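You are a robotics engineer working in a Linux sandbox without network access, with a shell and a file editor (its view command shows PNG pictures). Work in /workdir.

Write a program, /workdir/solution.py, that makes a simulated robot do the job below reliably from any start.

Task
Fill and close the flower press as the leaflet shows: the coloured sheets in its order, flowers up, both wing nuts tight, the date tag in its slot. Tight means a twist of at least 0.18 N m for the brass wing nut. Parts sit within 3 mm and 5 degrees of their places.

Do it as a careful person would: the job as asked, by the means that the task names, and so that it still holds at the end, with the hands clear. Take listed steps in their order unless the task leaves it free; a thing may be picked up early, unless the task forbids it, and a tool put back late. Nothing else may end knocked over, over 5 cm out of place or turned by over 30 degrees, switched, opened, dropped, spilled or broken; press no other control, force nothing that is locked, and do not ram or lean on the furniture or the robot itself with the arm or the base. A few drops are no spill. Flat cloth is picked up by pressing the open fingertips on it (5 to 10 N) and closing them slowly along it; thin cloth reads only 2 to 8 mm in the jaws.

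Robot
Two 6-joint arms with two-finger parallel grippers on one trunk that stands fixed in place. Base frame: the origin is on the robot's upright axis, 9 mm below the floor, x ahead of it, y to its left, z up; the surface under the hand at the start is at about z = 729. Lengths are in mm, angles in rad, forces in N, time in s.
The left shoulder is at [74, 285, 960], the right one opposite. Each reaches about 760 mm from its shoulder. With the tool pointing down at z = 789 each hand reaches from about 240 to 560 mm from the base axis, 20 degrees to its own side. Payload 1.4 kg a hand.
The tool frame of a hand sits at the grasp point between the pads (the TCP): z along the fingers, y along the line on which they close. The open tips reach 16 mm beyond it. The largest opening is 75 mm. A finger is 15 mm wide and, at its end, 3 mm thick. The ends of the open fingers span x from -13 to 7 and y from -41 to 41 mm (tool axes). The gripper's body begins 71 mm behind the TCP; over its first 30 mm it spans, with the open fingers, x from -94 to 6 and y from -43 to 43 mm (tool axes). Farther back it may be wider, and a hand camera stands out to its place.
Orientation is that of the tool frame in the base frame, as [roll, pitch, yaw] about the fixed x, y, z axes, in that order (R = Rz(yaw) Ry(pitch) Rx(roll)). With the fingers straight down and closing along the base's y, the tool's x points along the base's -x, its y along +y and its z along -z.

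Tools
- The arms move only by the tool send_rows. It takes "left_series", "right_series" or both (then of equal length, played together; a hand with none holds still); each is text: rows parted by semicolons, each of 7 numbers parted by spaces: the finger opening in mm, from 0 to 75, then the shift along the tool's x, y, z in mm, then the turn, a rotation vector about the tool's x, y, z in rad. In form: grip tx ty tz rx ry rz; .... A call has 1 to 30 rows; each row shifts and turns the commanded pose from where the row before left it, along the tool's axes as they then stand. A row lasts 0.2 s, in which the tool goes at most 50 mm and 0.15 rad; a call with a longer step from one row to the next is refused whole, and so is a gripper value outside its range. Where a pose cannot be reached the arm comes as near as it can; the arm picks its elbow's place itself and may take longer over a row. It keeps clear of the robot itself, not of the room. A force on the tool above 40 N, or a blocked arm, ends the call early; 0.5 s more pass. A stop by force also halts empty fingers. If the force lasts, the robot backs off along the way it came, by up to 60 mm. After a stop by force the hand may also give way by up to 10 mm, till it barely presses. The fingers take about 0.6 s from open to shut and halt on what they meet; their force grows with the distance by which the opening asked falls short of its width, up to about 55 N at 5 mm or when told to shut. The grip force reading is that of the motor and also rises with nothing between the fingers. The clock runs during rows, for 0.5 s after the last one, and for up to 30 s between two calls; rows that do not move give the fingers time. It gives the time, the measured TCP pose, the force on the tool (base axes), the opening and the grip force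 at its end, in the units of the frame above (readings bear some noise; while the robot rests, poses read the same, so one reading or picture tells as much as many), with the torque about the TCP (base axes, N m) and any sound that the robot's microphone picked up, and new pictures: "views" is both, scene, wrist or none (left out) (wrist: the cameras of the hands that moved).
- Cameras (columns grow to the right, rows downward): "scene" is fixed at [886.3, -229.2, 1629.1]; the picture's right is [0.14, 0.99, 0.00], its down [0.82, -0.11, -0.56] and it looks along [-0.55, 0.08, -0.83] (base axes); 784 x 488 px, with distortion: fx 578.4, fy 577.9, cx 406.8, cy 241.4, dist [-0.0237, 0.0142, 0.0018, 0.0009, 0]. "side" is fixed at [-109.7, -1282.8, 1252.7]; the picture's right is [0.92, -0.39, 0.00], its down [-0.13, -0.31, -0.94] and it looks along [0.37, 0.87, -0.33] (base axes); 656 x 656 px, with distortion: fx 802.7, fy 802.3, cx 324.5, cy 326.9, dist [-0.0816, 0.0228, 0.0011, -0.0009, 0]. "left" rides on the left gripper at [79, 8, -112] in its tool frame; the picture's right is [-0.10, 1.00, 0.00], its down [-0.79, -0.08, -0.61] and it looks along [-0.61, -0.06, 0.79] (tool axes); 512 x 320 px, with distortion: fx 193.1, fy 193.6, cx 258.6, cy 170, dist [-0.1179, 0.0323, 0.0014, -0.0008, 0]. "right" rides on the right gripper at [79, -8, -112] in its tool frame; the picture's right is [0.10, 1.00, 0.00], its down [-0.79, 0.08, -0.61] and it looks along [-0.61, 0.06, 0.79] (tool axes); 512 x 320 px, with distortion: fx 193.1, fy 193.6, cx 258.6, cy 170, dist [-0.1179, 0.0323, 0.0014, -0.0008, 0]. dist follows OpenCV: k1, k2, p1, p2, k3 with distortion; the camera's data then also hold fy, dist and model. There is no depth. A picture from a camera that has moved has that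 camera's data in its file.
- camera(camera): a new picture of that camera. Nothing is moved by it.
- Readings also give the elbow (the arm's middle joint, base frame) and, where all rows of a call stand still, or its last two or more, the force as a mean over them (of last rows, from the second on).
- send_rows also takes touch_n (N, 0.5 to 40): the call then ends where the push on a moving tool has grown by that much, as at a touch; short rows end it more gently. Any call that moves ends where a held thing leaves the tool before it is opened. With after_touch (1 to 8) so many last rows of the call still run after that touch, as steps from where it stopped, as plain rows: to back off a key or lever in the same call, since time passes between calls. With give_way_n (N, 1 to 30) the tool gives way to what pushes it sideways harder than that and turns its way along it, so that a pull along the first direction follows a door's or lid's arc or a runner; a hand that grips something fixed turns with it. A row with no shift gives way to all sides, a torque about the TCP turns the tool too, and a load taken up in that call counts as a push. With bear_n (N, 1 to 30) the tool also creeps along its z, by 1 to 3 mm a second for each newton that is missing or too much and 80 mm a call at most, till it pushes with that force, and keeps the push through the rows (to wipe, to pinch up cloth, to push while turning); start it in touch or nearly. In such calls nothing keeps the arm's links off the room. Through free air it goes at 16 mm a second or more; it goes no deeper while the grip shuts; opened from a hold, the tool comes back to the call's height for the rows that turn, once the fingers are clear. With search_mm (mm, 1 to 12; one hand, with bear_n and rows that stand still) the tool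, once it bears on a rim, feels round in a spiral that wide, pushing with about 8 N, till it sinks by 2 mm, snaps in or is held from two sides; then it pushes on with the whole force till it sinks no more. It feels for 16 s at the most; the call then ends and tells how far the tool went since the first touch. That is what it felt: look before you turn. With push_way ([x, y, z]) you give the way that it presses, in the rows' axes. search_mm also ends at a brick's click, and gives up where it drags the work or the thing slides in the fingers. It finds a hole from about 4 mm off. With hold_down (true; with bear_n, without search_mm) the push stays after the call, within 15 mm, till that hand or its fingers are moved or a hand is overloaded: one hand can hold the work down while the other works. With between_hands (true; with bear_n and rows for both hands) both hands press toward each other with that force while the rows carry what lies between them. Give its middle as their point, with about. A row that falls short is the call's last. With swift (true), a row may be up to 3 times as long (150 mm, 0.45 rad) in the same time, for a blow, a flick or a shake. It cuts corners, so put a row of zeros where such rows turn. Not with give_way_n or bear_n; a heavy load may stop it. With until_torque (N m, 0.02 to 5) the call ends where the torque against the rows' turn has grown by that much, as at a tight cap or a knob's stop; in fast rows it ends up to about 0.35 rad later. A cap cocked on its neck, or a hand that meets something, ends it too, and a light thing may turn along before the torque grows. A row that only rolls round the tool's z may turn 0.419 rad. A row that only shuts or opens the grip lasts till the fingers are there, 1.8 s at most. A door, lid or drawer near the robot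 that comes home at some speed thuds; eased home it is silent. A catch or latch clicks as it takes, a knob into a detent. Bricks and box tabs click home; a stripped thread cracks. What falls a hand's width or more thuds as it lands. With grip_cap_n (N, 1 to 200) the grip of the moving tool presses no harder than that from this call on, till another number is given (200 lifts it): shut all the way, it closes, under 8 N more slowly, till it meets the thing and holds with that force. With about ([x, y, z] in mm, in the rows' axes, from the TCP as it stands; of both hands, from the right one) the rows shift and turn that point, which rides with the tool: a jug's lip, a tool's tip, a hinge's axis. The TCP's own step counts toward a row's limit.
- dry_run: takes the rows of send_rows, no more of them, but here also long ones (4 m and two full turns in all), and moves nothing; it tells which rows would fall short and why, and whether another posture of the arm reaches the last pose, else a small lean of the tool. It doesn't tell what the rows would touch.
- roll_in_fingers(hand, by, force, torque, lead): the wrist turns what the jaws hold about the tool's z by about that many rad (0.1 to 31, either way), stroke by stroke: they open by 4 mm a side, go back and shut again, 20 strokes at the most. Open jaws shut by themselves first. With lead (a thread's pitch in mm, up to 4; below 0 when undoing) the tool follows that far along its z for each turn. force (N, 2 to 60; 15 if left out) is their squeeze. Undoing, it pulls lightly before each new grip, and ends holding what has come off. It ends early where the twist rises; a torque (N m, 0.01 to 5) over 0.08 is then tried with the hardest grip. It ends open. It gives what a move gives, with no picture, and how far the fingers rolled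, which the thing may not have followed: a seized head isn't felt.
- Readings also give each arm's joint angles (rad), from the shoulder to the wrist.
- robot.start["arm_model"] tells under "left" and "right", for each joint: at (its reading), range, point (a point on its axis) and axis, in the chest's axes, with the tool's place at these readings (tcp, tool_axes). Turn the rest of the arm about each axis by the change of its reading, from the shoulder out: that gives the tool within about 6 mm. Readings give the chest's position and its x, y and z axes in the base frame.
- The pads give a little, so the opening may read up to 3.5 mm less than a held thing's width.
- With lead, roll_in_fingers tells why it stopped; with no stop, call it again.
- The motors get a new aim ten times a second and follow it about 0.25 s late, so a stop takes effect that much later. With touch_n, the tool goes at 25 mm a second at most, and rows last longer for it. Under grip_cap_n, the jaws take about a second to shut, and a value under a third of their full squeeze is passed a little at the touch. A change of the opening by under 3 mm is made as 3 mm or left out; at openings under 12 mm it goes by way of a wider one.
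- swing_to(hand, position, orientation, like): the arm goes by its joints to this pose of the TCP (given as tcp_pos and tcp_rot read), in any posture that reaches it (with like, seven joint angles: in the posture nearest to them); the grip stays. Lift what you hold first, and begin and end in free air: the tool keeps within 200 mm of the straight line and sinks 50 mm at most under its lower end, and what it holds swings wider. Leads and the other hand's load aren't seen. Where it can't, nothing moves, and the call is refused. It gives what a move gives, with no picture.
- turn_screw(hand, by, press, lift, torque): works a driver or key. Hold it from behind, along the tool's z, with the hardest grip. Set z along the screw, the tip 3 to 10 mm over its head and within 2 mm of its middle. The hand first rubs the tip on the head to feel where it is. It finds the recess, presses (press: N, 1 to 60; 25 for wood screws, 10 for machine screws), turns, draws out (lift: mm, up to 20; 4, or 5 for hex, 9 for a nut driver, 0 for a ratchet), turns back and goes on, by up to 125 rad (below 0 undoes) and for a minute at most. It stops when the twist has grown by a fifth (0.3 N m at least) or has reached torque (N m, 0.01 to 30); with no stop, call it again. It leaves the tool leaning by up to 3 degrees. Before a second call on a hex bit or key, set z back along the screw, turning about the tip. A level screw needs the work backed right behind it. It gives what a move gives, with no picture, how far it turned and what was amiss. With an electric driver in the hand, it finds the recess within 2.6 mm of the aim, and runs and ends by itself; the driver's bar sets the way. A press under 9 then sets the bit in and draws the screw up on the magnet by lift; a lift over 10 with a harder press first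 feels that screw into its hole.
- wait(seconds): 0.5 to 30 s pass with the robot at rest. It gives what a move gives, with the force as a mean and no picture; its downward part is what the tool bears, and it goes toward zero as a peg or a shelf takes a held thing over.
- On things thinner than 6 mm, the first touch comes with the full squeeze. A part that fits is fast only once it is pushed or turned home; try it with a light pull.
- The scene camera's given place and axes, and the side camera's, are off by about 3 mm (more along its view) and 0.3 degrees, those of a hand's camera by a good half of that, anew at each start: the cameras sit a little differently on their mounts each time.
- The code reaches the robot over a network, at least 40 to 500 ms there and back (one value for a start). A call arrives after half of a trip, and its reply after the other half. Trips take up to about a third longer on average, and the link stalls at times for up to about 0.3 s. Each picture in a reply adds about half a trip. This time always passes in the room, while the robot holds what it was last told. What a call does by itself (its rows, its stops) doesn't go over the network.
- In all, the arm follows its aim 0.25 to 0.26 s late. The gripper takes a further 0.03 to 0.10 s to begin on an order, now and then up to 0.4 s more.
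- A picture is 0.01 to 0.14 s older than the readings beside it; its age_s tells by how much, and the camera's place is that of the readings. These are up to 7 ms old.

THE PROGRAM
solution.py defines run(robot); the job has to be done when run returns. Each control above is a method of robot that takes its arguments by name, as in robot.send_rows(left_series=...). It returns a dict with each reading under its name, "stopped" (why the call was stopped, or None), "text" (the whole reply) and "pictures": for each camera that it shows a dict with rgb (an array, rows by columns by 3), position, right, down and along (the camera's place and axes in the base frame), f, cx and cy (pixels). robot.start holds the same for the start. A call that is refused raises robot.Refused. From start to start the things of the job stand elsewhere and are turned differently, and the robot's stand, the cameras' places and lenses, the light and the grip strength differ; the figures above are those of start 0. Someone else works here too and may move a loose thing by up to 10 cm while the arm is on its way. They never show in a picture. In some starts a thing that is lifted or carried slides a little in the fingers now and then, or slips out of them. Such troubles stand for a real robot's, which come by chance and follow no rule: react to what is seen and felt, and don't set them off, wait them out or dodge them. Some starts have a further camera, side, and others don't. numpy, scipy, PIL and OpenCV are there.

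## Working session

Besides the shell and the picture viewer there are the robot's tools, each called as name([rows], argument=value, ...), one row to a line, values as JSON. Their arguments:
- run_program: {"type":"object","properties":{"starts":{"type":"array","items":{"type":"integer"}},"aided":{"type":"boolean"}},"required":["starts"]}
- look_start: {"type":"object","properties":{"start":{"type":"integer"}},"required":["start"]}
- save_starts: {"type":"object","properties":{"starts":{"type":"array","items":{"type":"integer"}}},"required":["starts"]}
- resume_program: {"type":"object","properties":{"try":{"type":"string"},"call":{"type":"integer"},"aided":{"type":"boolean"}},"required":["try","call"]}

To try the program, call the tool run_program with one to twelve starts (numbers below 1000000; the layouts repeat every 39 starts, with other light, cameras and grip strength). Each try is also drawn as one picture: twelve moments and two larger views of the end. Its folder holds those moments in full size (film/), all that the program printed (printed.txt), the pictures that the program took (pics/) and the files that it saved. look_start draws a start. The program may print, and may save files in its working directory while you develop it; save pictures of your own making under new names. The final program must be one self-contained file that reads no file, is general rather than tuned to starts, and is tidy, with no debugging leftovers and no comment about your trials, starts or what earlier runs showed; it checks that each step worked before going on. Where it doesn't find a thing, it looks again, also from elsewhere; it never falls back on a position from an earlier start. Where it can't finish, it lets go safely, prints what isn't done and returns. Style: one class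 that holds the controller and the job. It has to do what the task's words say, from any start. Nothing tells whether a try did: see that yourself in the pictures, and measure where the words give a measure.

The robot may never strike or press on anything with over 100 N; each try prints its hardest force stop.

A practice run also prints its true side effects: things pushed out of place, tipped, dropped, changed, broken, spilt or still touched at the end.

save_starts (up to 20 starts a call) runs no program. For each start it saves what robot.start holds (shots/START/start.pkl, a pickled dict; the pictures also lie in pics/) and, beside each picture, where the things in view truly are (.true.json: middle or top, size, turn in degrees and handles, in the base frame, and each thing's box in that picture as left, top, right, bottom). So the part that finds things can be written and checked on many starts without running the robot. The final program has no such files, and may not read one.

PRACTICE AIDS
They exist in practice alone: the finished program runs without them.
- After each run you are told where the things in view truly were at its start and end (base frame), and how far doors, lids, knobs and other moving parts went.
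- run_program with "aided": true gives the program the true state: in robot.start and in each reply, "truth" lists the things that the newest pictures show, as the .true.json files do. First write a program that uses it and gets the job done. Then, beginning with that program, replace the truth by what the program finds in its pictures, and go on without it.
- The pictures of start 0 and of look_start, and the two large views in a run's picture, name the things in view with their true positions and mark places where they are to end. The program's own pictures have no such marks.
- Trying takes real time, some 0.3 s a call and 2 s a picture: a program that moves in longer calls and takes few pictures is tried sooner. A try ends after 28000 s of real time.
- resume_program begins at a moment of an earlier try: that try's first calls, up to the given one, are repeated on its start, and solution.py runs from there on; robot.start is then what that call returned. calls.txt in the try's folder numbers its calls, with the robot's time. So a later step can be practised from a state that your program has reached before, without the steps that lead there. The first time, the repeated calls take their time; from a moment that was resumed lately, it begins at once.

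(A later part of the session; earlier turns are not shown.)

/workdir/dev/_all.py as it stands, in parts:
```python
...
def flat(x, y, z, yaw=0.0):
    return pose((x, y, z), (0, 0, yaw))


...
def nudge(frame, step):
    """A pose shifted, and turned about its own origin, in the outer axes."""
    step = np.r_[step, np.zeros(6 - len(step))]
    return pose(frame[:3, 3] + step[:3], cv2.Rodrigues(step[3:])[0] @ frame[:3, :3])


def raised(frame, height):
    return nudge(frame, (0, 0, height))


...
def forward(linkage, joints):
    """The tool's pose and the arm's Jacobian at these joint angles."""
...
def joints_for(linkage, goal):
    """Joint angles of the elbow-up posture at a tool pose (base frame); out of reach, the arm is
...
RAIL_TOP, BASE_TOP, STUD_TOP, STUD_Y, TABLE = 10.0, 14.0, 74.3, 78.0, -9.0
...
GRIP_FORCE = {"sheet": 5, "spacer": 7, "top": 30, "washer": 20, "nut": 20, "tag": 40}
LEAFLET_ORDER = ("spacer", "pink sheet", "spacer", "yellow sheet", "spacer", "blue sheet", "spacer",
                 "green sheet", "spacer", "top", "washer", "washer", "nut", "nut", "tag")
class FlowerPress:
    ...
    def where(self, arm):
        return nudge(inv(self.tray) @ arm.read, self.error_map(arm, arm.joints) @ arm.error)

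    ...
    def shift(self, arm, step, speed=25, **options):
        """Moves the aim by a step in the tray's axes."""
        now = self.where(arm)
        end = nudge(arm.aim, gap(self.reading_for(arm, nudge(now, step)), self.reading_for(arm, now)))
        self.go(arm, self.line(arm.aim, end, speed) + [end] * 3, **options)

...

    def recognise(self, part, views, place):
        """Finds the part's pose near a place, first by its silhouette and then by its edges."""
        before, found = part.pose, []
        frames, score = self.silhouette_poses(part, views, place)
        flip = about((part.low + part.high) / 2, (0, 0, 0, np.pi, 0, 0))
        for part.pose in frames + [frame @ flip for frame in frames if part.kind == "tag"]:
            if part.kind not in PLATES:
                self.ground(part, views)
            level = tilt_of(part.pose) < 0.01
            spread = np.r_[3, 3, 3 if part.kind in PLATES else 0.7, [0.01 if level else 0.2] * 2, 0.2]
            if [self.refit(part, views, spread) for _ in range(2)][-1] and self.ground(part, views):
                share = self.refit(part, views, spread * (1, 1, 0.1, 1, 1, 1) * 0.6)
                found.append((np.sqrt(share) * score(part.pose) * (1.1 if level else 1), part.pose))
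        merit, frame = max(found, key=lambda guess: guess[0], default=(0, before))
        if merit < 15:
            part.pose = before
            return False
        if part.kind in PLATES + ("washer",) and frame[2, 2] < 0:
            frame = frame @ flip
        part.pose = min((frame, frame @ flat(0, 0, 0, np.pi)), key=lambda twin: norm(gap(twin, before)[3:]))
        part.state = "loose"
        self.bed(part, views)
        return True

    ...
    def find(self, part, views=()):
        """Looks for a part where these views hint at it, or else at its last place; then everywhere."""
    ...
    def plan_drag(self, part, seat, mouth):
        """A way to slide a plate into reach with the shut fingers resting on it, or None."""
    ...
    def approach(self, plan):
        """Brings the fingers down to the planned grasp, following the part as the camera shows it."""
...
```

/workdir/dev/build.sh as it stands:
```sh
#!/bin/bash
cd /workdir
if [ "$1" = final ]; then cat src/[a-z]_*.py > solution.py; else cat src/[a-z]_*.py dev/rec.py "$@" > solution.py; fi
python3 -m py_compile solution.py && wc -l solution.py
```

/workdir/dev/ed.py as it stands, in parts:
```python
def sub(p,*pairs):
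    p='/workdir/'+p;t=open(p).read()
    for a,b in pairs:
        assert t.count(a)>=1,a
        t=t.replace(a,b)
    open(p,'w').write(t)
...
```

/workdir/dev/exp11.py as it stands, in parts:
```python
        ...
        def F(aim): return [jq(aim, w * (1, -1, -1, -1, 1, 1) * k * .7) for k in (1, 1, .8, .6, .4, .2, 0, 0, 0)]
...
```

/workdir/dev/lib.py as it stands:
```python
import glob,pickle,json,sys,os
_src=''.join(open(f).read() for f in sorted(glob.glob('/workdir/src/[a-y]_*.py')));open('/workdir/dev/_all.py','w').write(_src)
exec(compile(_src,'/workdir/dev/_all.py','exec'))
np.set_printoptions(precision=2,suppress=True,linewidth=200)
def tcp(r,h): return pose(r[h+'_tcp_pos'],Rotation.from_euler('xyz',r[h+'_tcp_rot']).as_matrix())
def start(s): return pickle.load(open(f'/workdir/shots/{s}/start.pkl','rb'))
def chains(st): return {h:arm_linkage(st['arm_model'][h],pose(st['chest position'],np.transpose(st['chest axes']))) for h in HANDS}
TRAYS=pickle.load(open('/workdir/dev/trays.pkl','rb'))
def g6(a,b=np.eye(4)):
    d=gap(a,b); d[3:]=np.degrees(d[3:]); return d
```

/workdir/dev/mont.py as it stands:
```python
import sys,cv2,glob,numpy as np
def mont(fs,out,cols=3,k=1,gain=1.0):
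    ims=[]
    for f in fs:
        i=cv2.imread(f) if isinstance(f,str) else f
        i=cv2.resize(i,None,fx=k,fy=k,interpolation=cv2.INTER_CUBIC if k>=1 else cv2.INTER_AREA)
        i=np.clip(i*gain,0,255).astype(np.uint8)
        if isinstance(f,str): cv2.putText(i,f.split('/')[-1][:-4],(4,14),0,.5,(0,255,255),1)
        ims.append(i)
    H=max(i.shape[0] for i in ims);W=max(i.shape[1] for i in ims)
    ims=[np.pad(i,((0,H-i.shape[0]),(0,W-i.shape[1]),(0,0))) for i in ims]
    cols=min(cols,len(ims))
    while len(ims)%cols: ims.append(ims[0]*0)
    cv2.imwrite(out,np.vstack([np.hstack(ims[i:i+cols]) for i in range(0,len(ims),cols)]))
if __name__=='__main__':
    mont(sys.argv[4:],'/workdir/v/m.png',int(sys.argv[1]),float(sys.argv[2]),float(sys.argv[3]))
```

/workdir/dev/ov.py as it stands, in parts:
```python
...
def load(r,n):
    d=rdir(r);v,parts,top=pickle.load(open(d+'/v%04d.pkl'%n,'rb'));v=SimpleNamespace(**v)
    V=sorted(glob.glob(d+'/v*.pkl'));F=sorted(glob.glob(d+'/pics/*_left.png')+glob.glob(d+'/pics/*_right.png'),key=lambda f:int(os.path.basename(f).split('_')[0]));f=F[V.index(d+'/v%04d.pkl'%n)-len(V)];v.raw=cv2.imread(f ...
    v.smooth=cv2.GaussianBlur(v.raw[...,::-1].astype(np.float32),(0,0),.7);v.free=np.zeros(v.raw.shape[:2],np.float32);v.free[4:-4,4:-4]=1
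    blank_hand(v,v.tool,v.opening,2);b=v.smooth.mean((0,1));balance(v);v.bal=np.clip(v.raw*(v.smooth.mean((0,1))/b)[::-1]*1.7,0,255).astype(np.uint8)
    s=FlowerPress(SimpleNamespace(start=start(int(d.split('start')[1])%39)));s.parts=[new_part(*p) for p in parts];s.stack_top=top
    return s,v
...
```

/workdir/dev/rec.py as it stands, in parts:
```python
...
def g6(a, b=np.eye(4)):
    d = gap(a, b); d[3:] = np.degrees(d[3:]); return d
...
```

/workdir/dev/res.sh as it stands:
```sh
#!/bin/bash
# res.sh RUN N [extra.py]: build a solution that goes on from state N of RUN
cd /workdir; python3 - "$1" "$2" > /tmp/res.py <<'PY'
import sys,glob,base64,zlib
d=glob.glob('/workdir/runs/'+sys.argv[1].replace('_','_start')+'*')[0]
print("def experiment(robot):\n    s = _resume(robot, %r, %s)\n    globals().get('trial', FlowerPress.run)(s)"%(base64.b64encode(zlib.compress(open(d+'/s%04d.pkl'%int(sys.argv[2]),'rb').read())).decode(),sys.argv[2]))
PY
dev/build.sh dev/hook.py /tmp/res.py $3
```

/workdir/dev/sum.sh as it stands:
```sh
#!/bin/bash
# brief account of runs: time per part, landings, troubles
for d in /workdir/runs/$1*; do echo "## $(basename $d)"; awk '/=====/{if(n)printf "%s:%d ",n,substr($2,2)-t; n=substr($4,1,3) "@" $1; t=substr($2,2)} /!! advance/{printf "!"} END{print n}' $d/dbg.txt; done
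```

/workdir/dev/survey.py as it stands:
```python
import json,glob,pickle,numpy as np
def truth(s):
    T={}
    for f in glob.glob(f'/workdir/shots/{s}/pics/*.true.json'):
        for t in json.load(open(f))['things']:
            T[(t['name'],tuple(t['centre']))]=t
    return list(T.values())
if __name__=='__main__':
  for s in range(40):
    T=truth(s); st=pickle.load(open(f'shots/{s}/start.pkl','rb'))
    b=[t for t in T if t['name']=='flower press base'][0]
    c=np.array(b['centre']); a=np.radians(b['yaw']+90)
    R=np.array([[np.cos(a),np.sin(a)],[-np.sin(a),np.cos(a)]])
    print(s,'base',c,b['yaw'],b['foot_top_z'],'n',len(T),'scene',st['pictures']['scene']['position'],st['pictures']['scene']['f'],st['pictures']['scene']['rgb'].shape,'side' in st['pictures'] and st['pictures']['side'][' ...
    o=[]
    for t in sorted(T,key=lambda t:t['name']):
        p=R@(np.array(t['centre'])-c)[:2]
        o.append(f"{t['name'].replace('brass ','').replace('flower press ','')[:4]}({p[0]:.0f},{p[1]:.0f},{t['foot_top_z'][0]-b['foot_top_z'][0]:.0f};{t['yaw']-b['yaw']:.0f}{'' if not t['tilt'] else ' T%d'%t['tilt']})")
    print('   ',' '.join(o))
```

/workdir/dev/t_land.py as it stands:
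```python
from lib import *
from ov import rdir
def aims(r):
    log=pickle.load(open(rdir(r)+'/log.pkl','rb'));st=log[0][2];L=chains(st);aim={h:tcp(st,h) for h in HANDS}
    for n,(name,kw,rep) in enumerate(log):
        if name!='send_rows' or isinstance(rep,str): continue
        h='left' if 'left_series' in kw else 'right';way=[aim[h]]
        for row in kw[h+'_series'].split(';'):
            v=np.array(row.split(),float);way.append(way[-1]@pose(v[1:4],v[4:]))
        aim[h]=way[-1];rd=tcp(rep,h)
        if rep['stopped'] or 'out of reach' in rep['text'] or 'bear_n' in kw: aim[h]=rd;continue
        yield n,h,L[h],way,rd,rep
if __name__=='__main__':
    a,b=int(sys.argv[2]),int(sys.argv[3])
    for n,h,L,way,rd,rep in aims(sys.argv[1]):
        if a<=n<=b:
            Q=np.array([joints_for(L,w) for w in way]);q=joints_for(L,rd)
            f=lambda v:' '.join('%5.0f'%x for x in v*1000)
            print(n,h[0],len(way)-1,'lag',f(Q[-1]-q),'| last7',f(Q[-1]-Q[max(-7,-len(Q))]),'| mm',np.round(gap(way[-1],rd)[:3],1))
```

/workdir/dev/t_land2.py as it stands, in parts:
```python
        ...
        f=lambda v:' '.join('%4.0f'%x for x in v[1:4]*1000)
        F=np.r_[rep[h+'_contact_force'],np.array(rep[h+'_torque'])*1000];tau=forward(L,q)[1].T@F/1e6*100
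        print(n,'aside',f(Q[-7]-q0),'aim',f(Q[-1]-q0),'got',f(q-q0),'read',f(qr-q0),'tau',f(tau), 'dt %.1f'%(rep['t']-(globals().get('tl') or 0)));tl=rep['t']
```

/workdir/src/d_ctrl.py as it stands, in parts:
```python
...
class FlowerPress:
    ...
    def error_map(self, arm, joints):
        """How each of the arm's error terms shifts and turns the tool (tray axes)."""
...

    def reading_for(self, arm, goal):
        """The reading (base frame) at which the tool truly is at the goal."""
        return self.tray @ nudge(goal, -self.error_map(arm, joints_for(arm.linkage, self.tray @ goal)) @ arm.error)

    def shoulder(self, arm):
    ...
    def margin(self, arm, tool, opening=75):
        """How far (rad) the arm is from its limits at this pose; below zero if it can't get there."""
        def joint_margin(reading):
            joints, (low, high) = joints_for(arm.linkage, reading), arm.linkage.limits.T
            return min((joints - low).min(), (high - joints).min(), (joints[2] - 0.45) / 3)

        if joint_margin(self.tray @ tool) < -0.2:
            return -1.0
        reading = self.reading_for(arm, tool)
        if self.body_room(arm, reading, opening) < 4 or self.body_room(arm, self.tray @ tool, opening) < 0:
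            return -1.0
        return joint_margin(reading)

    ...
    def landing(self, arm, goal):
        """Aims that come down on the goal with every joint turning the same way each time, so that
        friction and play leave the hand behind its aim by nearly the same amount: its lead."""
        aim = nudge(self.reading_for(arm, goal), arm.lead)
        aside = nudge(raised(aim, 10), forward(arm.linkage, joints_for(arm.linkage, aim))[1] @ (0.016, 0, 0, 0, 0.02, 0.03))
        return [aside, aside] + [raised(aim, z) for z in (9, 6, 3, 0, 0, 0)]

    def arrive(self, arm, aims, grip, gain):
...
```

```bash
cd /workdir && cat dev/rec.py dev/short.py dev/ed.py; ls dev; ls runs | tail -30; cat dev/t_plan.py
```

```text
# ---- development only
import pickle, time, traceback
np.set_printoptions(precision=2, suppress=True, linewidth=200)
def g6(a, b=np.eye(4)):
    d = gap(a, b); d[3:] = np.degrees(d[3:]); return d
def _strip(r):
    r = dict(r); r['pictures'] = {k: {a: b for a, b in p.items() if a != 'rgb'} for k, p in r.get('pictures', {}).items()}; return r
class Rec:
    def __init__(s, robot):
        s.r = robot; s.start = robot.start; s.Refused = robot.Refused; s.log = [('start', {}, _strip(robot.start))]; s.n = 0; s.spent = 0
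    def __getattr__(s, name):
        def call(**kw):
            s.n += 1; t = time.time()
            try: r = getattr(s.r, name)(**kw)
            except s.Refused as e:
                s.log.append((name, kw, str(e))); raise
            s.spent += time.time() - t
            s.log.append((name, kw, _strip(r)))
            if r.get('stopped'): print('  STOP', s.n, r['stopped'])
            return r
        return call
_run = run
def run(robot):
    r = Rec(robot); t = time.time()
    try: globals().get('experiment', _run)(r)
    except Exception: print(traceback.format_exc()[-700:])
    finally:
        pickle.dump(r.log, open('log.pkl', 'wb')); print('calls', r.n, 'real %.0f s, of it robot %.0f s' % (time.time() - t, r.spent))

def experiment(robot):
    s = FlowerPress(robot); s.todo = ['nut', 'nut']
    _sv = FlowerPress.survey
    def sv(s):
        _sv(s); _room = FlowerPress.room
        FlowerPress.room = lambda s, p, but=None, most=10: np.minimum(_room(s, p, but, most), box_distance(p, np.array((-30, -100, 0)), np.array((30, 100, 53))))
    FlowerPress.survey = sv
    def tg(s, nut):
        if not hasattr(nut, 'done'): s.stroke(nut); nut.done = 1
    FlowerPress.tighten = tg
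    s.run()
def sub(p,*pairs):
    p='/workdir/'+p;t=open(p).read()
    for a,b in pairs:
        assert t.count(a)>=1,a
        t=t.replace(a,b)
    open(p,'w').write(t)
def cut(p,a,b,new):
    p='/workdir/'+p;t=open(p).read();i=t.index(a);j=t.index(b,i) if b else len(t);open(p,'w').write(t[:i]+new+t[j:])
_all.py
ba.py
ba2.py
boot.py
build.sh
crop.py
d.sh
ed.py
exp10.py
exp11.py
exp2.py
exp3.py
exp4.py
exp5.py
exp6.py
exp7.py
exp8.py
exp9.py
fing.py
fit0.py
geo0.py
hook.py
hyst.py
lag.py
lib.py
mont.py
notes.py
ov.py
rec.py
res.sh
short.py
sum.sh
survey.py
survey2.py
t1.py
t10.py
t11.py
t12.py
t13.py
t14.py
t15.py
t16.py
t17.py
t18.py
t19.py
t2.py
t20.py
t21.py
t22.py
t3.py
t4.py
t5.py
t6.py
t7.py
t8.py
t9.py
t_ins.py
t_land.py
t_land2.py
t_land3.py
t_leaf.py
t_mk.py
t_nut.py
t_nut2.py
t_nuts.py
t_plan.py
t_rec.py
t_stroke.py
t_tray.py
t_watch.py
trays.pkl
v004.pkl
x.py
017_start39
018_start39
019_start44
019_start45
019_start46
019_start47
020_start40
020_start42
020_start43
020_start45
020_start47
020_start48
021_start40
021_start43
021_start45
021_start47
021_start48
021_start72
022_start0
023_start40
023_start45
023_start47
023_start48
023_start69
023_start72
024_start49
024_start50
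024_start55
024_start58
025_start55
from lib import *
from survey import truth
import time
def world(n):
    s=FlowerPress(SimpleNamespace(start=start(n)));s.tray=TRAYS[n]
    for k,f in rack_places(): s.parts.append(new_part(k,'wood' if k!='sheet' else SHEET_COLOURS[RACK_X.index(f[0,3])],f))
    s.parts+=[new_part('base','wood',flat(0,0,0),'placed'),new_part('tag','red',flat(-113,0,0))]+[new_part('washer','brass',flat(-113,y,9)) for y in(55,-55)]
    for t in truth(n):
        if 'nut' in t['name']:
            tl=t['tilt'];R=Rotation.from_euler('ZXY',[t['yaw']+90,13 if tl==96 else tl if tl<60 else 0,tl if tl>60 else 0],degrees=True).as_matrix()
            p=new_part('nut','brass',inv(s.tray)@pose(t['centre'],R)@pose((0,0,-7.5)))
            if 0<tl<60 and p.pose[0,2]>0: p.pose=about(middle_of(p),np.r_[0,0,0,0,0,np.pi])@p.pose
            z=corners_of(p)[:,2].min();p.pose=raised(p.pose,(0 if z>-4 else -9)-z);s.parts.append(p)
    return s
def desc(p):
    T=p.part.pose@p.grasp;y,l,pi=Rotation.from_matrix(T[:3,:3]).as_euler('ZXY',degrees=True)
    return '%s%.0f/%.0f/%.0f'%(p.arm.name[0],y,wrap(180-pi,360),l)+('/o%.0f'%carry(p.grasp,(0,0,10))[1] if p.part.kind in PLATES else '')
if __name__=='__main__':
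  for n in map(int,sys.argv[1:]):
    s=world(n);z=BASE_TOP;o=[];t0=time.time()
    def do(part,seat,mouth):
        for k in range(4):
            p=s.plan_fitting(part,seat,mouth,3.9 if part.kind in PLATES else np.inf)
            if not p and part.kind in PLATES:
                d=s.plan_drag(part,seat,mouth)
                if d: o.append('D%d:%s'%(d.step[0],desc(d)));part.pose=nudge(part.pose,d.step);continue
                p=s.plan_fitting(part,seat,mouth)
            if p:
                d=desc(p)
                u=[abs(float(x.strip('olr'))) for x in d.split('/')]
                if u[1]>30 or u[2]>1: o.append(part.name[:3]+':'+d)
                break
            if part.kind in PLATES: o.append('**FAIL '+part.name);break
            p=s.plan_relay(part)
            if not p: o.append('**FAIL '+part.name);break
            o.append('R%.0f:%s'%(np.degrees(tilt_of(p.over)),desc(p)));part.pose=flat(*p.over[:2,3],0,yaw_of(p.over)) if tilt_of(p.over)<.8 else raised(p.over,-1)
        part.pose,part.state=seat,'placed'
    for name in LEAFLET_ORDER[:10]:
        part=min((p for p in s.parts if p.name==name and p.state=='loose'),key=lambda p:p.pose[0,3]);do(part,flat(0,0,z),STUD_TOP);z+=part.high[2]
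    for kind,dz in(('washer',0),('nut',7)):
        for y in(78,-78): do(max((p for p in s.parts if p.name==kind and p.state=='loose'),key=lambda p:p.pose[1,3]),flat(0,y,z+dz),STUD_TOP)
    do(s.parts[11],flat(0,0,z-10),z)
    print(n,'%.0fs'%(time.time()-t0),' '.join(o),flush=True)
```

View /workdir/start0/pics/000_scene.png

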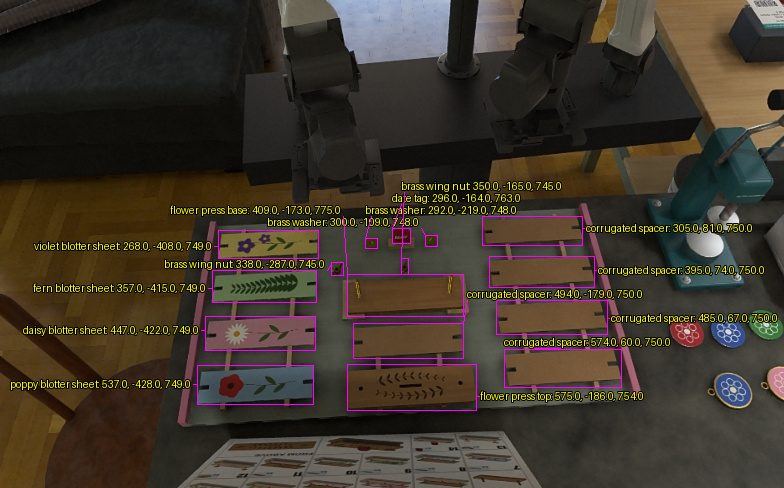

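```bash
cd /workdir && cat dev/t_leaf.py; head -c 1500 dev/notes.py; ls v | head -50; cat dev/t_land3.py dev/t_ins.py dev/lib.py
```

```text
from lib import *
from mont import mont
ims=[]
for s in range(0,39):
    st=start(s);T=TRAYS[s]
    v=view_of(st['pictures']['scene']);v.pose=inv(T)@v.pose
    g=tray_grey(v);balance(v,g)
    u,w=np.meshgrid(np.arange(260,-260,-2.),np.arange(260,-20,-2.))
    a=rad(50)
    P=np.stack([235+w*np.cos(a),u,-9+w*np.sin(a)],-1)
    im=np.clip(sample(v.rgb,project(v,P))*1.4,0,255).astype(np.uint8)[...,::-1].copy()
    cv2.putText(im,str(s),(4,14),0,.5,(0,255,255),1);ims.append(im)
mont(ims,'../v/m.png',6)
from lib import *
import re
log=pickle.load(open(glob.glob('../runs/'+sys.argv[1].replace('_','_start')+'*/log.pkl')[0],'rb'))
for i,(n,kw,r) in enumerate(log):
    t=r if isinstance(r,str) else r.get('text','')
    for l in t.split('\n'):
        if not re.match(r'(t:|left_|right_|chest|taken|.* joints allow)',l): print(i,n,l[:300])
a.png
b.png
m.png
from t_land import *
for r in sys.argv[1:]:
    R=[];prev=None
    for n,h,L,way,rd,rep in aims(r):
        q=joints_for(L,rd);lag=gap(way[-1],rd);rad_=np.r_[(rd[:2,3]-L.points[0][:2]),0];rad_/=norm(rad_)
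        isl=len(way)==9 and abs(way[-7][2,3]-way[-1][2,3]-10)<3
        if isl and prev and prev[0]>=n-2 and prev[1]==h:
            d=(lag-prev[2])[:3];R.append((h=='left',q[2],d@rad_,np.cross(rad_,d)[2],d[2]))
        prev=(n,h,lag) if isl else None
    R=np.array(R)
    for side in(1,0):
        o=[]
        for lo,hi in((0,.9),(.9,1.3),(1.3,1.8),(1.8,3)):
            k=(R[:,0]==side)&(R[:,1]>=lo)&(R[:,1]<hi)
            o.append('%2d: %.1f %.1f %.1f'%(k.sum(),*np.sqrt((R[k,2:]**2).mean(0)/2)) if k.any() else ' '*15)
        print(r,'rl'[side],' | '.join(o))
import re,glob,sys,numpy as np
from collections import defaultdict
R=defaultdict(list)
for f in sorted(sum((glob.glob('/workdir/runs/%s*/dbg.txt'%a) for a in sys.argv[1:]),[])):
    L=open(f).read().split('\n');ins=False;nl=0
    for i,l in enumerate(L):
        if ' insert [' in l: ins=True;nl=0
        if '=====' in l or '!!' in l: ins=False
        if not ins: continue
        nl+=' look ' in l
        m=re.search(r'refit ([a-z ]+) \[([^]]*)\]',l)
        if m: name=m[1].split()[-1];p=np.array(m[2].split(),float)
        m=re.search(r'shift \[0.0 0.0 (-[\d.]+)',l)
        if m and i+1<len(L) and ' look ' in L[i+1]:
            nx=next(x for x in L[i+1:] if 'shift' in x or '!!' in x or x=='');ok='20.0]' not in nx.replace('-20.0','') and '!!' not in nx
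            arm=78 if name in('sheet','spacer','top') else 17 if name=='tag' else 0
            yaw=(p[5]+90)%180-90
            fz=float(re.search(r'F \[\S+ \S+ (\S+)\]',L[i+1])[1])
            R[name].append('%s%.1f/%.1f%s'%('' if ok else '*',abs(p[0])+abs(np.radians(yaw))*arm,abs(abs(p[1])-(78 if name in('nut','washer') else 0)),'' if ok else '(F%.0f)'%fz))
            if ok: ins=False;R[name+'_n'].append(str(nl))
for k in sorted(R): print(k,' '.join(R[k]))
import glob,pickle,json,sys,os
_src=''.join(open(f).read() for f in sorted(glob.glob('/workdir/src/[a-y]_*.py')));open('/workdir/dev/_all.py','w').write(_src)
exec(compile(_src,'/workdir/dev/_all.py','exec'))
np.set_printoptions(precision=2,suppress=True,linewidth=200)
def tcp(r,h): return pose(r[h+'_tcp_pos'],Rotation.from_euler('xyz',r[h+'_tcp_rot']).as_matrix())
def start(s): return pickle.load(open(f'/workdir/shots/{s}/start.pkl','rb'))
def chains(st): return {h:arm_linkage(st['arm_model'][h],pose(st['chest position'],np.transpose(st['chest axes']))) for h in HANDS}
TRAYS=pickle.load(open('/workdir/dev/trays.pkl','rb'))
def g6(a,b=np.eye(4)):
    d=gap(a,b); d[3:]=np.degrees(d[3:]); return d
```

```bash
cd /workdir && cat dev/exp11.py; cat dev/ov.py; cat dev/t_watch.py
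```

```text
def experiment(robot):
    s = FlowerPress(robot); arm = s.arms[1]; s.park(s.arms[0]); L = arm.linkage; rng = np.random.default_rng(0)
    for q in ([0.66, 1.1, 0.68, 1.01, 1.16, -0.97],):
        T = raised(forward(L, np.array(q))[0], 0); T = nudge(T, (0, 0, 0))
        q = np.array(q); q[0] = 0.0; T = forward(L, q)[0]
        print(T[:3, 3])
        s.go(arm, s.sweep(arm, arm.aim, T, 200) + [T] * 3)
        J = forward(L, q)[1]
        def A(aim): a = nudge(raised(aim, 10), J @ (0.016, 0, 0, 0, 0.02, 0.03)); return [a, a] + [raised(aim, z) for z in (9, 6, 3, 0, 0, 0)]
        def B(aim): return A(aim)[:2] + [raised(aim, z) for z in (9, 7.5, 6, 4.5, 3, 2, 1, .5, 0, 0)]
        def C(aim): return A(aim)[:2] + [aim] * 4
        def jq(aim, d): return forward(L, joints_for(L, aim) + d)[0]
        w = np.array((0.016, 0.02, 0.04, 0.03, 0.02, 0.03))
        def D(aim): return [jq(aim, w * (1, -1, 1, -1, 1, 1) * k) for k in (1, 1, -.7, -.7, .5, .5, -.3, -.3, .15, 0, 0)]
        def E(aim): return A(aim) + [aim] * 8
        def F(aim): return [jq(aim, w * (1, -1, -1, -1, 1, 1) * k * .7) for k in (1, 1, .8, .6, .4, .2, 0, 0, 0)]
        def G(aim): return [jq(aim, w * (1, -1.5, 1, -1, 1, 1) * k) for k in (1, 1, .8, .6, .4, .2, 0, 0, 0)]
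        for name, f, amp in (('A0', A, 0), ('A', A, 1.5), ('B', B, 1.5), ('C', C, 1.5), ('D', D, 1.5), ('E', E, 1.5), ('F', F, 1.5), ('G', G, 1.5)):
            out = []
            for k in range(8):
                aim = nudge(T, rng.uniform(-1, 1, 3) * amp); s.go(arm, f(aim))
                out.append(np.r_[gap(aim, arm.read)[:3], 1000 * (joints_for(L, aim) - joints_for(L, arm.read))])
            out = np.array(out); print(name, 'mean', out.mean(0).round(1), 'sd', out.std(0).round(1))
        a = arm.read
        for k in range(6):
            s.go(arm, [arm.aim] * 2); print(gap(arm.read, a)[:3], end=' ')
from lib import *
from mont import mont
def rdir(r): return glob.glob('/workdir/runs/%s*'%r)[0] if '_' not in r else glob.glob('/workdir/runs/%s_start%s'%tuple(r.split('_')))[0]
def load(r,n):
    d=rdir(r);v,parts,top=pickle.load(open(d+'/v%04d.pkl'%n,'rb'));v=SimpleNamespace(**v)
    V=sorted(glob.glob(d+'/v*.pkl'));F=sorted(glob.glob(d+'/pics/*_left.png')+glob.glob(d+'/pics/*_right.png'),key=lambda f:int(os.path.basename(f).split('_')[0]));f=F[V.index(d+'/v%04d.pkl'%n)-len(V)];v.raw=cv2.imread(f)
    v.smooth=cv2.GaussianBlur(v.raw[...,::-1].astype(np.float32),(0,0),.7);v.free=np.zeros(v.raw.shape[:2],np.float32);v.free[4:-4,4:-4]=1
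    blank_hand(v,v.tool,v.opening,2);b=v.smooth.mean((0,1));balance(v);v.bal=np.clip(v.raw*(v.smooth.mean((0,1))/b)[::-1]*1.7,0,255).astype(np.uint8)
    s=FlowerPress(SimpleNamespace(start=start(int(d.split('start')[1])%39)));s.parts=[new_part(*p) for p in parts];s.stack_top=top
    return s,v
def draw(s,v,k=2,box=None,only=None):
    im=cv2.resize(v.bal,None,fx=k,fy=k,interpolation=cv2.INTER_CUBIC)
    E=[(s.in_view(v,s.fixed),(0,255,0))]+[(s.edges_of(v,p),(255,255,0) if p.state in('loose','placed') else (255,0,255)) for p in s.parts if (only is None or any(p is q for q in only)) and not(p.state=='lost' and not p.pose[:3,3].any())]
    for e,c in E:
        if len(e):
            px=project(v,e[:,:3])
            for p in px[sample(v.free,px)>.99]: cv2.circle(im,tuple(((p+.5)*k).astype(int).tolist()),1,c,-1)
    if box: x,y,r=box;im=np.pad(im,((r*k,r*k),(r*k,r*k),(0,0)))[int(y)*k:(int(y)+2*r)*k,int(x)*k:(int(x)+2*r)*k]
    return im.copy()
if __name__=='__main__':
    a=sys.argv[1:];z=a[1].startswith('z');ims=[]
    for n in map(int,a[1+z:]):
        s,v=load(a[0],n);r=int(a[1][1:]) if z else 0
        im=draw(s,v,max(1,150//r),(*project(v,carry(v.tool,(0,0,12))),r)) if z else draw(s,v,2 if len(a)<3 else 1)
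        cv2.putText(im,str(n),(4,14),0,.5,(0,255,255),1);ims.append(im)
    mont(ims,'/workdir/v/m.png',4 if z else 2)
# replay steady fits of held / loose small parts: t_watch.py RUN kind from to
from ov import *
r,kind,a,b=sys.argv[1],sys.argv[2],int(sys.argv[3]),int(sys.argv[4]);o=[]
for f in sorted(glob.glob(rdir(r)+'/v*.pkl')):
    n=int(f[-8:-4])
    if a<=n<=b:
        s,v=load(r,n)
        for p in s.parts:
            if p.kind==kind and p.state=='held':
                s.refit(p,[v],(.3,.3,.3,.01,.01,.01));o.append('%d:%.2f/%d'%(n,p.fit.share,p.fit.seen))
print(' '.join(o))
```

```bash
cd /workdir/dev && cat > /tmp/e.py <<'EOF'
from ed import *
sub('src/d_ctrl.py',
('''    def reading_for(self, arm, goal):
        """The reading (base frame) at which the tool truly is at the goal."""
        return self.tray @ nudge(goal, -self.error_map(arm, joints_for(arm.linkage, self.tray @ goal)) @ arm.error)
''','''    def reading_for(self, arm, goal, rounds=3):
        """The reading (base frame) at which the tool truly is at the goal."""
        reading = self.tray @ goal
        for _ in range(rounds):
            reading = self.tray @ nudge(goal, -self.error_map(arm, joints_for(arm.linkage, reading)) @ arm.error)
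        return reading
'''),
("reading = self.reading_for(arm, tool)\n","reading = self.reading_for(arm, tool, 1)\n"),
('''        aside = nudge(raised(aim, 10), forward(arm.linkage, joints_for(arm.linkage, aim))[1] @ (0.016, 0, 0, 0, 0.02, 0.03))
        return [aside, aside] + [raised(aim, z) for z in (9, 6, 3, 0, 0, 0)]
''','''        joints, higher = (joints_for(arm.linkage, raised(aim, z)) for z in (0, 10))
        jacobian = forward(arm.linkage, joints)[1]
        above = (0, 0, 10, 0, 0, 0) + jacobian[:, 1] * np.clip(joints[1] - higher[1] - 0.024, -0.035, 0)
        aside = nudge(aim, above + jacobian @ (0.016, 0, 0, 0, 0.02, 0.03))
        return [aside, aside] + [nudge(aim, k * above) for k in (0.85, 0.55, 0.3, 0.12, 0, 0, 0)]
'''))
EOF
PYTHONPATH=. python3 /tmp/e.py; (python3 t_plan.py $(seq 0 2 38) > /tmp/p0.txt & python3 t_plan.py $(seq 1 2 38) > /tmp/p1.txt; wait); sort -n /tmp/p0.txt /tmp/p1.txt | sed -E 's/ R[0-9]+:[^ ]*//g; s/ [0-9]+s / /'; grep -h "seated" ../runs/024_start50/dbg.txt ../runs/024_start55/dbg.txt | cut -c1-70
```

```text
0 D-100:l-23/30/0/o-1 nut:r74/34/-4
1 D-80:r6/30/0/o0 D-16:l-30/30/-0/o-2 D-80:l-6/30/0/o-0 D-92:l-119/0/35/o-0 top:l90/-33/0/o62
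2 spa:l-90/34/0/o-0 spa:l-90/34/0/o-0 D-100:r-0/30/0/o-0 D-16:r24/30/0/o1 D-220:l-14/30/0/o-1 spa:l-90/34/0/o-0 D-92:r113/0/-35/o1 top:r-90/-12/4/o-68 nut:l-86/44/-0
3 1s
4 pin:r90/34/0/o0 spa:l-90/34/0/o-30 D-112:r7/30/0/o0 D-16:l-25/30/0/o29 spa:l90/-24/-4/o68 D-120:l-4/30/-0/o-0 **FAIL top tag:l-90/34/0
5 D-140:l-19/30/0/o-1 D-60:r-6/30/0/o-0 D-220:l-17/40/0/o-0 D-80:r20/30/0/o1
6 top:l-90/34/0/o29
7 D-20:r-8/30/0/o-0 D-40:r19/30/0/o1 nut:r78/24/-4
8 D-40:r24/30/0/o1
9 D-60:l-31/30/0/o-2
10 D-80:r-2/30/0/o-0 D-220:l-15/30/0/o-1 D-92:r112/0/-35/o1
11 
12 2s
13 D-20:r0/30/0/o0 D-112:r0/30/0/o0 D-16:l-32/30/0/o28 D-220:l-13/30/0/o-1 D-92:r110/0/-35/o-29 top:l90/-33/0/o62
14 nut:l22/0/-4
15 
16 D-100:r6/30/0/o0 D-20:l-5/30/0/o-0 D-92:l-27/30/0/o29 nut:r-7/34/0
17 2s
18 D-80:r-4/30/0/o-0 D-92:l-39/40/0/o-1
19 D-100:l-26/30/0/o-1 D-60:r-9/30/0/o-0 D-180:l-23/30/0/o-1 D-80:r17/30/0/o1 nut:r49/12/-4
20 D-40:r-2/30/0/o-0 D-40:l-14/30/0/o-1 D-60:r24/30/0/o1 nut:l17/34/0
21 D-120:l-17/30/0/o-1 D-40:r-4/30/0/o-0 D-220:l-16/40/0/o-0 D-60:r22/30/0/o1
22 D-80:r-1/30/0/o-0 D-220:l-14/30/0/o-1 D-92:r114/0/-35/o1
23 D-120:l-19/30/0/o-1 nut:r5/0/-4
24 
25 D-120:l-22/30/0/o-1 D-80:r-9/30/0/o-0 D-200:l-20/40/0/o-1 D-92:r14/30/0/o-29
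26 D-24:r4/30/0/o0 D-112:r4/40/0/o0 D-16:l-32/30/0/o-2 D-80:l-8/30/0/o-0 **FAIL top nut:l-32/34/0
27 D-20:l-4/30/0/o-0 D-92:l-27/30/0/o29
28 D-120:l-21/30/0/o-1
29 D-80:r-2/30/0/o-0 D-92:l-37/40/0/o-1
30 D24:r-6/-24/0/o0 nut:l-95/12/-9
31 D-40:r10/30/0/o1 D-80:l-2/30/0/o-0 D-92:r31/40/0/o-29 nut:r95/44/-4
32 D-60:l-1/30/0/o-0 D-92:r34/30/0/o-28
33 D-60:r27/30/0/o1
34 D-40:r2/30/0/o0 D-60:l-36/30/0/o-2 nut:r-44/-12/9
35 spa:l-90/34/0/o-0 D-180:l-17/30/0/o-1 nut:r-63/34/0
36 D-100:l-19/30/0/o-1 D-40:r-6/30/0/o-0 D-200:l-18/40/0/o-0 D-60:r20/30/0/o1
37 D-40:l-6/30/0/o-0 D-80:r33/30/0/o2 nut:r75/34/0
38 D-20:r6/30/0/o0 D-20:l-6/30/0/o-0 D-92:l-29/30/0/o29
51 t138 seated True [-0.2 -0.2 14.0 0.0 0.0 -0.1]
74 t180 seated True [-0.9 -1.2 18.0 -0.0 0.0 -0.1]
100 t233 seated True [0.3 -0.6 19.8 0.0 0.0 -0.1]
123 t281 seated True [0.4 0.2 23.8 0.0 0.0 0.0]
150 t335 seated True [0.1 0.1 25.6 0.0 0.0 0.1]
200 t439 seated True [0.2 -0.0 29.6 -0.0 0.0 -0.1]
222 t477 seated True [-0.1 0.1 31.4 -0.0 0.0 -0.1]
247 t521 seated True [-0.0 -0.3 35.4 -0.0 0.0 0.1]
268 t565 seated True [0.6 -0.5 37.2 0.0 -0.0 0.0]
291 t611 seated True [-0.8 -0.1 41.2 -0.0 0.0 0.0]
341 t720 seated True [0.0 78.3 53.2 0.0 0.0 29.6]
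406 t858 seated True [-0.4 -78.1 53.2 0.0 0.0 30.5]
430 t901 seated True [-0.3 78.1 62.5 -0.0 -0.0 -59.3]
547 t1229 seated True [-0.9 78.6 56.2 -0.0 -0.0 84.5]
614 t1370 seated True [-1.0 -78.0 62.5 0.0 -0.0 118.7]
728 t1696 seated True [-0.9 -77.3 56.2 0.0 0.0 84.1]
739 t1714 seated True [-1.2 79.1 56.2 -0.0 0.0 78.9]
48 t116 seated True [0.1 -0.0 14.0 -0.0 0.0 -0.1]
90 t189 seated True [0.7 0.3 18.0 0.0 0.0 0.1]
116 t240 seated True [0.0 0.5 19.8 0.0 0.0 -0.1]
140 t287 seated True [0.6 -0.2 23.8 -0.0 0.0 -0.0]
164 t334 seated True [0.2 0.4 25.6 -0.0 0.0 -0.1]
236 t505 seated True [0.9 0.3 29.6 0.0 -0.0 0.1]
256 t545 seated True [-0.7 0.1 31.4 0.0 -0.0 0.0]
358 t730 seated True [1.1 0.2 35.4 0.0 0.0 0.0]
393 t807 seated True [0.8 0.5 37.2 0.0 0.0 -0.4]
```

```bash
cd /workdir/dev && cat > t_drag.py <<'EOF'
# drags in runs: how far the hand went (readings), forces, and where the plate was found
from lib import *
import re
for a in sys.argv[1:]:
  for d in sorted(glob.glob('/workdir/runs/%s*'%a.replace('_','_start'))):
    if not os.path.exists(d+'/dbg.txt'): continue
    L=open(d+'/dbg.txt').read().split('\n');log=pickle.load(open(d+'/log.pkl','rb'));c=0
    for i,l in enumerate(L):
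        m=re.match(r'(\d+) t\d+ approach (\w+) ([a-z ]+) \[([^]]*)\] \S+ \[ *(\S+)',l)
        if not m: continue
        sh=[x for x in L[i+1:i+60] if 'shift' in x][:2];rec=next((x for x in L[i+1:] if 'recognise' in x),'')
        if len(sh)<2: continue
        h=m[2];n=[int(x.split()[0])+1 for x in sh];P=[np.array(log[k][2][h+'_tcp_pos']) for k in n];F=[log[k][2][h+'_contact_force'] for k in n]
        c+=1
        if c<6: print(d[-11:].replace('start',''),m[3][-6:],np.array(m[4].split(),float).round().astype(int),m[5],'went',(P[1]-P[0]).round(),'Fz',F[0][2],F[1][2],re.sub(r'.*(True|False).*\[(.*)\].*',r'\2',rec))
EOF
python3 t_drag.py 01 024
```

```text
015_46 top [150   0  39  19  30   0] -40 went [ 0.  0. -1.] Fz 1.8 6.0 127.2 -0.1 10.0 0.0 0.0 0.0
016_39 spacer [130 246  31 -23  30   0] -100 went [ 1. -0. -1.] Fz 2.4 8.1 69.3 243.9 9.9 0.0 -0.0 -0.1
019_44 spacer [ 40 246  31 -19  30   0] -140 went [-142.   11.   -7.] Fz 7.2 -2.0 -16.6 243.4 9.9 0.0 0.0 -0.3
019_44  sheet [ 130 -245   29   -6   30    0] -60 went [-57.   6.  -7.] Fz 6.7 -1.7 115.9 -245.9 10.0 -0.0 -0.0 -0.1
019_44  sheet [  99 -246   29   -6   30    0] -40 went [-27.   3.   1.] Fz 7.9 0.4 93.5 -245.6 10.0 0.0 0.0 -0.2
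019_44 spacer [127 246  31 -17  40   0] -220 went [-225.   18.  -10.] Fz 4.4 -1.9 63.4 245.3 9.9 -0.0 -0.0 -0.5
019_44 spacer [ 47 246  31 -19  30   0] -140 went [-140.   12.   -9.] Fz 7.0 -2.2 -31.3 243.6 9.9 0.0 -0.0 -0.5
019_46 top [150  -1  39  19  30   0] -40 went [-28.   2.   2.] Fz 6.6 1.1 144.7 -1.3 9.9 0.0 -0.0 -2.8
019_47 top [150  -1  39  24  30   0] -40 went [-27.   2.   2.] Fz 8.1 3.2 144.3 6.1 9.9 0.0 -0.0 16.2
024_49  sheet [ 130 -245   29   -2   30    0] -100 went [-102.   -2.   -8.] Fz 6.0 -2.3 127.1 -245.4 10.0 -0.0 -0.0 -0.0
024_49  sheet [ 110 -245   29   -2   30    0] -80 went [-80.  -0. -10.] Fz 7.4 -1.9 103.1 -245.2 9.9 -0.0 -0.0 0.2
024_49  sheet [  86 -245   29   -2   30    0] -40 went [-36.   0.  -5.] Fz 6.6 0.6 86.9 -244.9 9.9 -0.0 -0.0 0.3
024_49  sheet [  70 -245   29   -2   30    0] -40 went [-25.   0.   0.] Fz 8.5 1.4 70.6 -244.8 9.9 -0.0 -0.0 0.1
024_49 spacer [83 -1 31 23 30  0] -16 went [-4.  3.  0.] Fz 5.7 3.7 84.1 0.1 9.9 -0.0 -0.0 -0.0
024_55  sheet [ 130 -245   29    7   30    0] -100 went [-106.  -13.  -10.] Fz 7.9 -1.8 100.3 -245.4 10.0 0.0 -0.0 -0.2
024_55  sheet [  83 -246   29    7   30    0] -40 went [-29.  -3.   2.] Fz 7.2 2.0 77.1 -246.3 9.9 -0.0 -0.0 -0.2
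024_55  sheet [  60 -247   29    7   30    0] -20 went [-7.  0.  2.] Fz 9.1 1.8 70.8 -246.9 10.0 -0.0 -0.0 -0.1
024_55 spacer [130 245  31  -4  30   0] -40 went [-24.  -4.  -0.] Fz 6.1 3.7 124.4 246.7 9.9 0.0 0.0 -0.2
024_55 top [ 152    3   36 -120    0  -35] -92 went [-82. -13.  -1.] Fz 2.1 -0.8 100.6 -8.4 10.0 -0.0 0.0 -25.6
024_58  sheet [ 130 -245   29   -8   30    0] -60 went [-46.  -3.   2.] Fz 7.7 3.1 106.8 -245.8 10.0 0.0 0.0 -0.2
```

```bash
cd /workdir/dev && python3 - <<'EOF'
import pickle,glob,re
for d in sorted(glob.glob('../runs/0*/log.pkl')):
    log=pickle.load(open(d,'rb'));c=0
    for i,(n,kw,r) in enumerate(log):
        if 'bear_n' in kw and c<1:
            c+=1;print(d,i,{k:v for k,v in kw.items() if 'series' not in k},[l[:300] for l in (r if isinstance(r,str) else r['text']).split('\n') if not re.match(r'(t:|left_|right_|chest)',l)])
EOF
./sum.sh 024
```

```text
## 024_start49
spa@31:52 pin@62:36 spa@82:42 yel@104:52 spa@134:51 blu@162:23 blu@170:41 blu@186:39 blu@202:30 blu@214:52 spa@241:16 spa@248:26 spa@261:27 spa@272:26 spa@283:30 spa@296:23 spa@307:26 spa@318:30 spa@331:26 spa@342:27 spa@353:27 spa@364:28 spa@375:27 spa@386:48 spa@411
## 024_start50
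spa@26:53 pin@51:42 spa@74:53 yel@100:48 spa@123:54 !blu@150:35 blu@166:69 spa@200:38 gre@222:44 spa@247:44 top@268:46 !was@291:51 was@315:58 !was@341:77 was@380:61 nut@406:43 tig@430:328 !nut@547:38 nut@567:44 nut@585:59 tig@614:326 tig@728:18 !tag@739:130 !tag@796:135 tag@854:70 tag@877:67 tag@903:60 tag@926:63 tag@948:59 tag@969:64 tag@991:60 tag@1012:61 tag@1035:56 tag@1055:62 tag@1078:54 tag@1098:62 tag@1121:57 tag@1143:62 tag@1166:53 tag@1186:56 tag@1206:56 tag@1226
## 024_start55
spa@24:45 pin@48:73 spa@90:51 yel@116:47 spa@140:47 blu@164:28 blu@174:51 blu@193:38 blu@209:54 spa@236:40 !gre@256:80 !gre@301:34 gre@318:71 spa@358:23 spa@366:54 top@393:17 !top@400:44 !top@420:23 !top@434:73 !top@480:54 !top@501:22 !top@515:76 !top@563:54 !top@584:23 !top@598
## 024_start58
spa@25:37 pin@47:47 spa@79:35 yel@101:37 spa@125:73 blu@177:20 blu@185:52 !spa@217:20 !spa@228:25 !spa@237:22 !spa@244:24 !spa@251:19 !spa@256:29 !spa@264:20 !spa@270:22 !spa@276Traceback (most recent call last):
  File "<stdin>", line 4, in <module>
ValueError: not enough values to unpack (expected 3, got 2)
```

```bash
cd /workdir/dev && cat > x.py <<'EOF'

def trial(s):
    import re
    part = next(p for p in s.parts if p.name == 'blue sheet')
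    seat = flat(0, 0, s.stack_top)
    plan = s.plan_drag(part, seat, STUD_TOP); arm = plan.arm; plan.press = 0
    s.approach(plan); p0 = s.where(arm)
    for st, n in ((0, 3), (-40, 3), (-60, 3)):
        t = s.reply['t']
        s.shift(arm, (st, 0), 40, bear_n=n, push_way=list(-s.where(arm)[2, :3]))
        print([l[:200] for l in s.reply['text'].split('\n') if not re.match(r'(t:|left_|right_|chest)', l)], g6(s.where(arm), p0), arm.force, g6(arm.aim, arm.read), s.reply['t'] - t)
    part.state = 'lost'; part.pose = nudge(part.pose, (-100, 0))
    s.shift(arm, (0, 0, 25), 60); print(g6(s.where(arm), p0), arm.force, g6(arm.aim, arm.read))
    s.find(part); print(g6(part.pose), arm.lead)
EOF
./res.sh 024_49 162 dev/x.py; ls ../runs/024_start49 | head -3
```

```text
1757 solution.py
calls.txt
dbg.txt
film
```

resume_program(try="024_start49", call=162)

```text
start 49: the program ran to its end; ended at 387 s after 20 calls; force stops 0; side effects: none; picture: runs/026_start49/film.png
truly, at the start (base frame, mm): corrugated spacer middle [374.0, 177.0, 735.0], turned -90.0 degrees; daisy blotter sheet middle [559.0, -311.0, 734.0], turned -90.0 degrees; corrugated spacer middle [464.0, 178.0, 735.0], turned -90.0 degrees; violet blotter sheet middle [379.0, -313.0, 734.0], turned -90.0 degrees; corrugated spacer middle [554.0, 179.0, 735.0], turned -90.0 degrees; poppy blotter sheet middle [649.0, -311.0, 734.0], turned -90.0 degrees; corrugated spacer middle [644.0, 179.0, 735.0], turned -90.0 degrees; fern blotter sheet middle [469.0, -312.0, 734.0], turned -90.0 degrees; corrugated spacer middle [585.0, -66.0, 735.0], turned -90.0 degrees; flower press top middle [667.0, -66.0, 739.0], turned -90.0 degrees; brass washer middle [386.0, -13.0, 733.0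], turned -90.0 degrees; brass washer middle [387.0, -123.0, 733.0], turned -90.0 degrees; date tag middle [387.0, -68.0, 748.0], turned -90.0 degrees; brass wing nut middle [329.0, 114.0, 730.0], turned 87.0 degrees; brass wing nut middle [313.0, -181.0, 721.0], turned -94.0 degrees; badge press lever middle [417.0, 477.0, 1061.0], turned to -0.0 degrees (shut 0.0, open 70.0)
truly, at the end (base frame, mm): corrugated spacer middle [499.0, -66.0, 739.0], turned -89.0 degrees; daisy blotter sheet middle [500.0, -67.0, 742.0], turned -90.0 degrees; corrugated spacer middle [500.0, -68.0, 745.0], turned -89.0 degrees; violet blotter sheet middle [499.0, -67.0, 748.0], turned -89.0 degrees; corrugated spacer middle [499.0, -67.0, 751.0], turned -89.0 degrees; poppy blotter sheet middle [601.0, -311.0, 734.0], turned -90.0 degrees; corrugated spacer middle [644.0, 179.0, 735.0], turned -90.0 degrees; fern blotter sheet middle [469.0, -312.0, 734.0], turned -90.0 degrees; corrugated spacer middle [585.0, -66.0, 735.0], turned -90.0 degrees; flower press top middle [667.0, -66.0, 739.0], turned -90.0 degrees; brass washer middle [386.0, -13.0, 733.0], turned -90.0 degrees; brass washer middle [387.0, -123.0, 733.0], turned -90.0 degrees; date tag middle [387.0, -68.0, 748.0], turned -90.0 degrees; brass wing nut middle [329.0, 114.0, 730.0], turned 87.0 degrees; brass wing nut middle [313.0, -181.0, 721.0], turned -94.0 degrees; flower press base middle [499.0, -67.0, 760.0], turned -89.0 degrees
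truly, parts that move: badge press lever turns from 0 (shut) to 70 (open) degrees: -0 at the start, -0 to -0 on the way, -0 at the end
["right joints allow a turn about the tool's z of: [2.094, -2.094]"] [ 0.08 -0.   -1.16  0.   -0.    0.01] [0.  0.  6.5] [-2.04 -1.24 -1.74  0.07  0.08  0.61] 1.5
["right joints allow a turn about the tool's z of: [2.094, -2.094]"] [-26.46   0.26  -1.33   0.06  -3.45   0.01] [4.4 0.7 6.5] [-15.95  -1.55  -1.66  -0.03   3.52   0.67] 2.400000000000034
["right joints allow a turn about the tool's z of: [2.094, -2.094]"] [-96.88   0.93 -13.22   0.12  -1.09  -0.01] [-0.1  0.1  7.2] [-5.32 -2.21  9.87 -0.07  1.14  0.7 ] 2.8999999999999773
[-101.4     1.55    4.16    0.18   -0.07    0.08] [-0.1 -0.4 -3. ] [-0.71 -2.83 17.39 -0.12  0.11  0.62]
[  99.32 -244.61    9.97   -0.     -0.     -0.3 ] [ 0.67 -2.28 11.54  0.   -0.    0.01]
calls 20 real 57 s, of it robot 55 s
```

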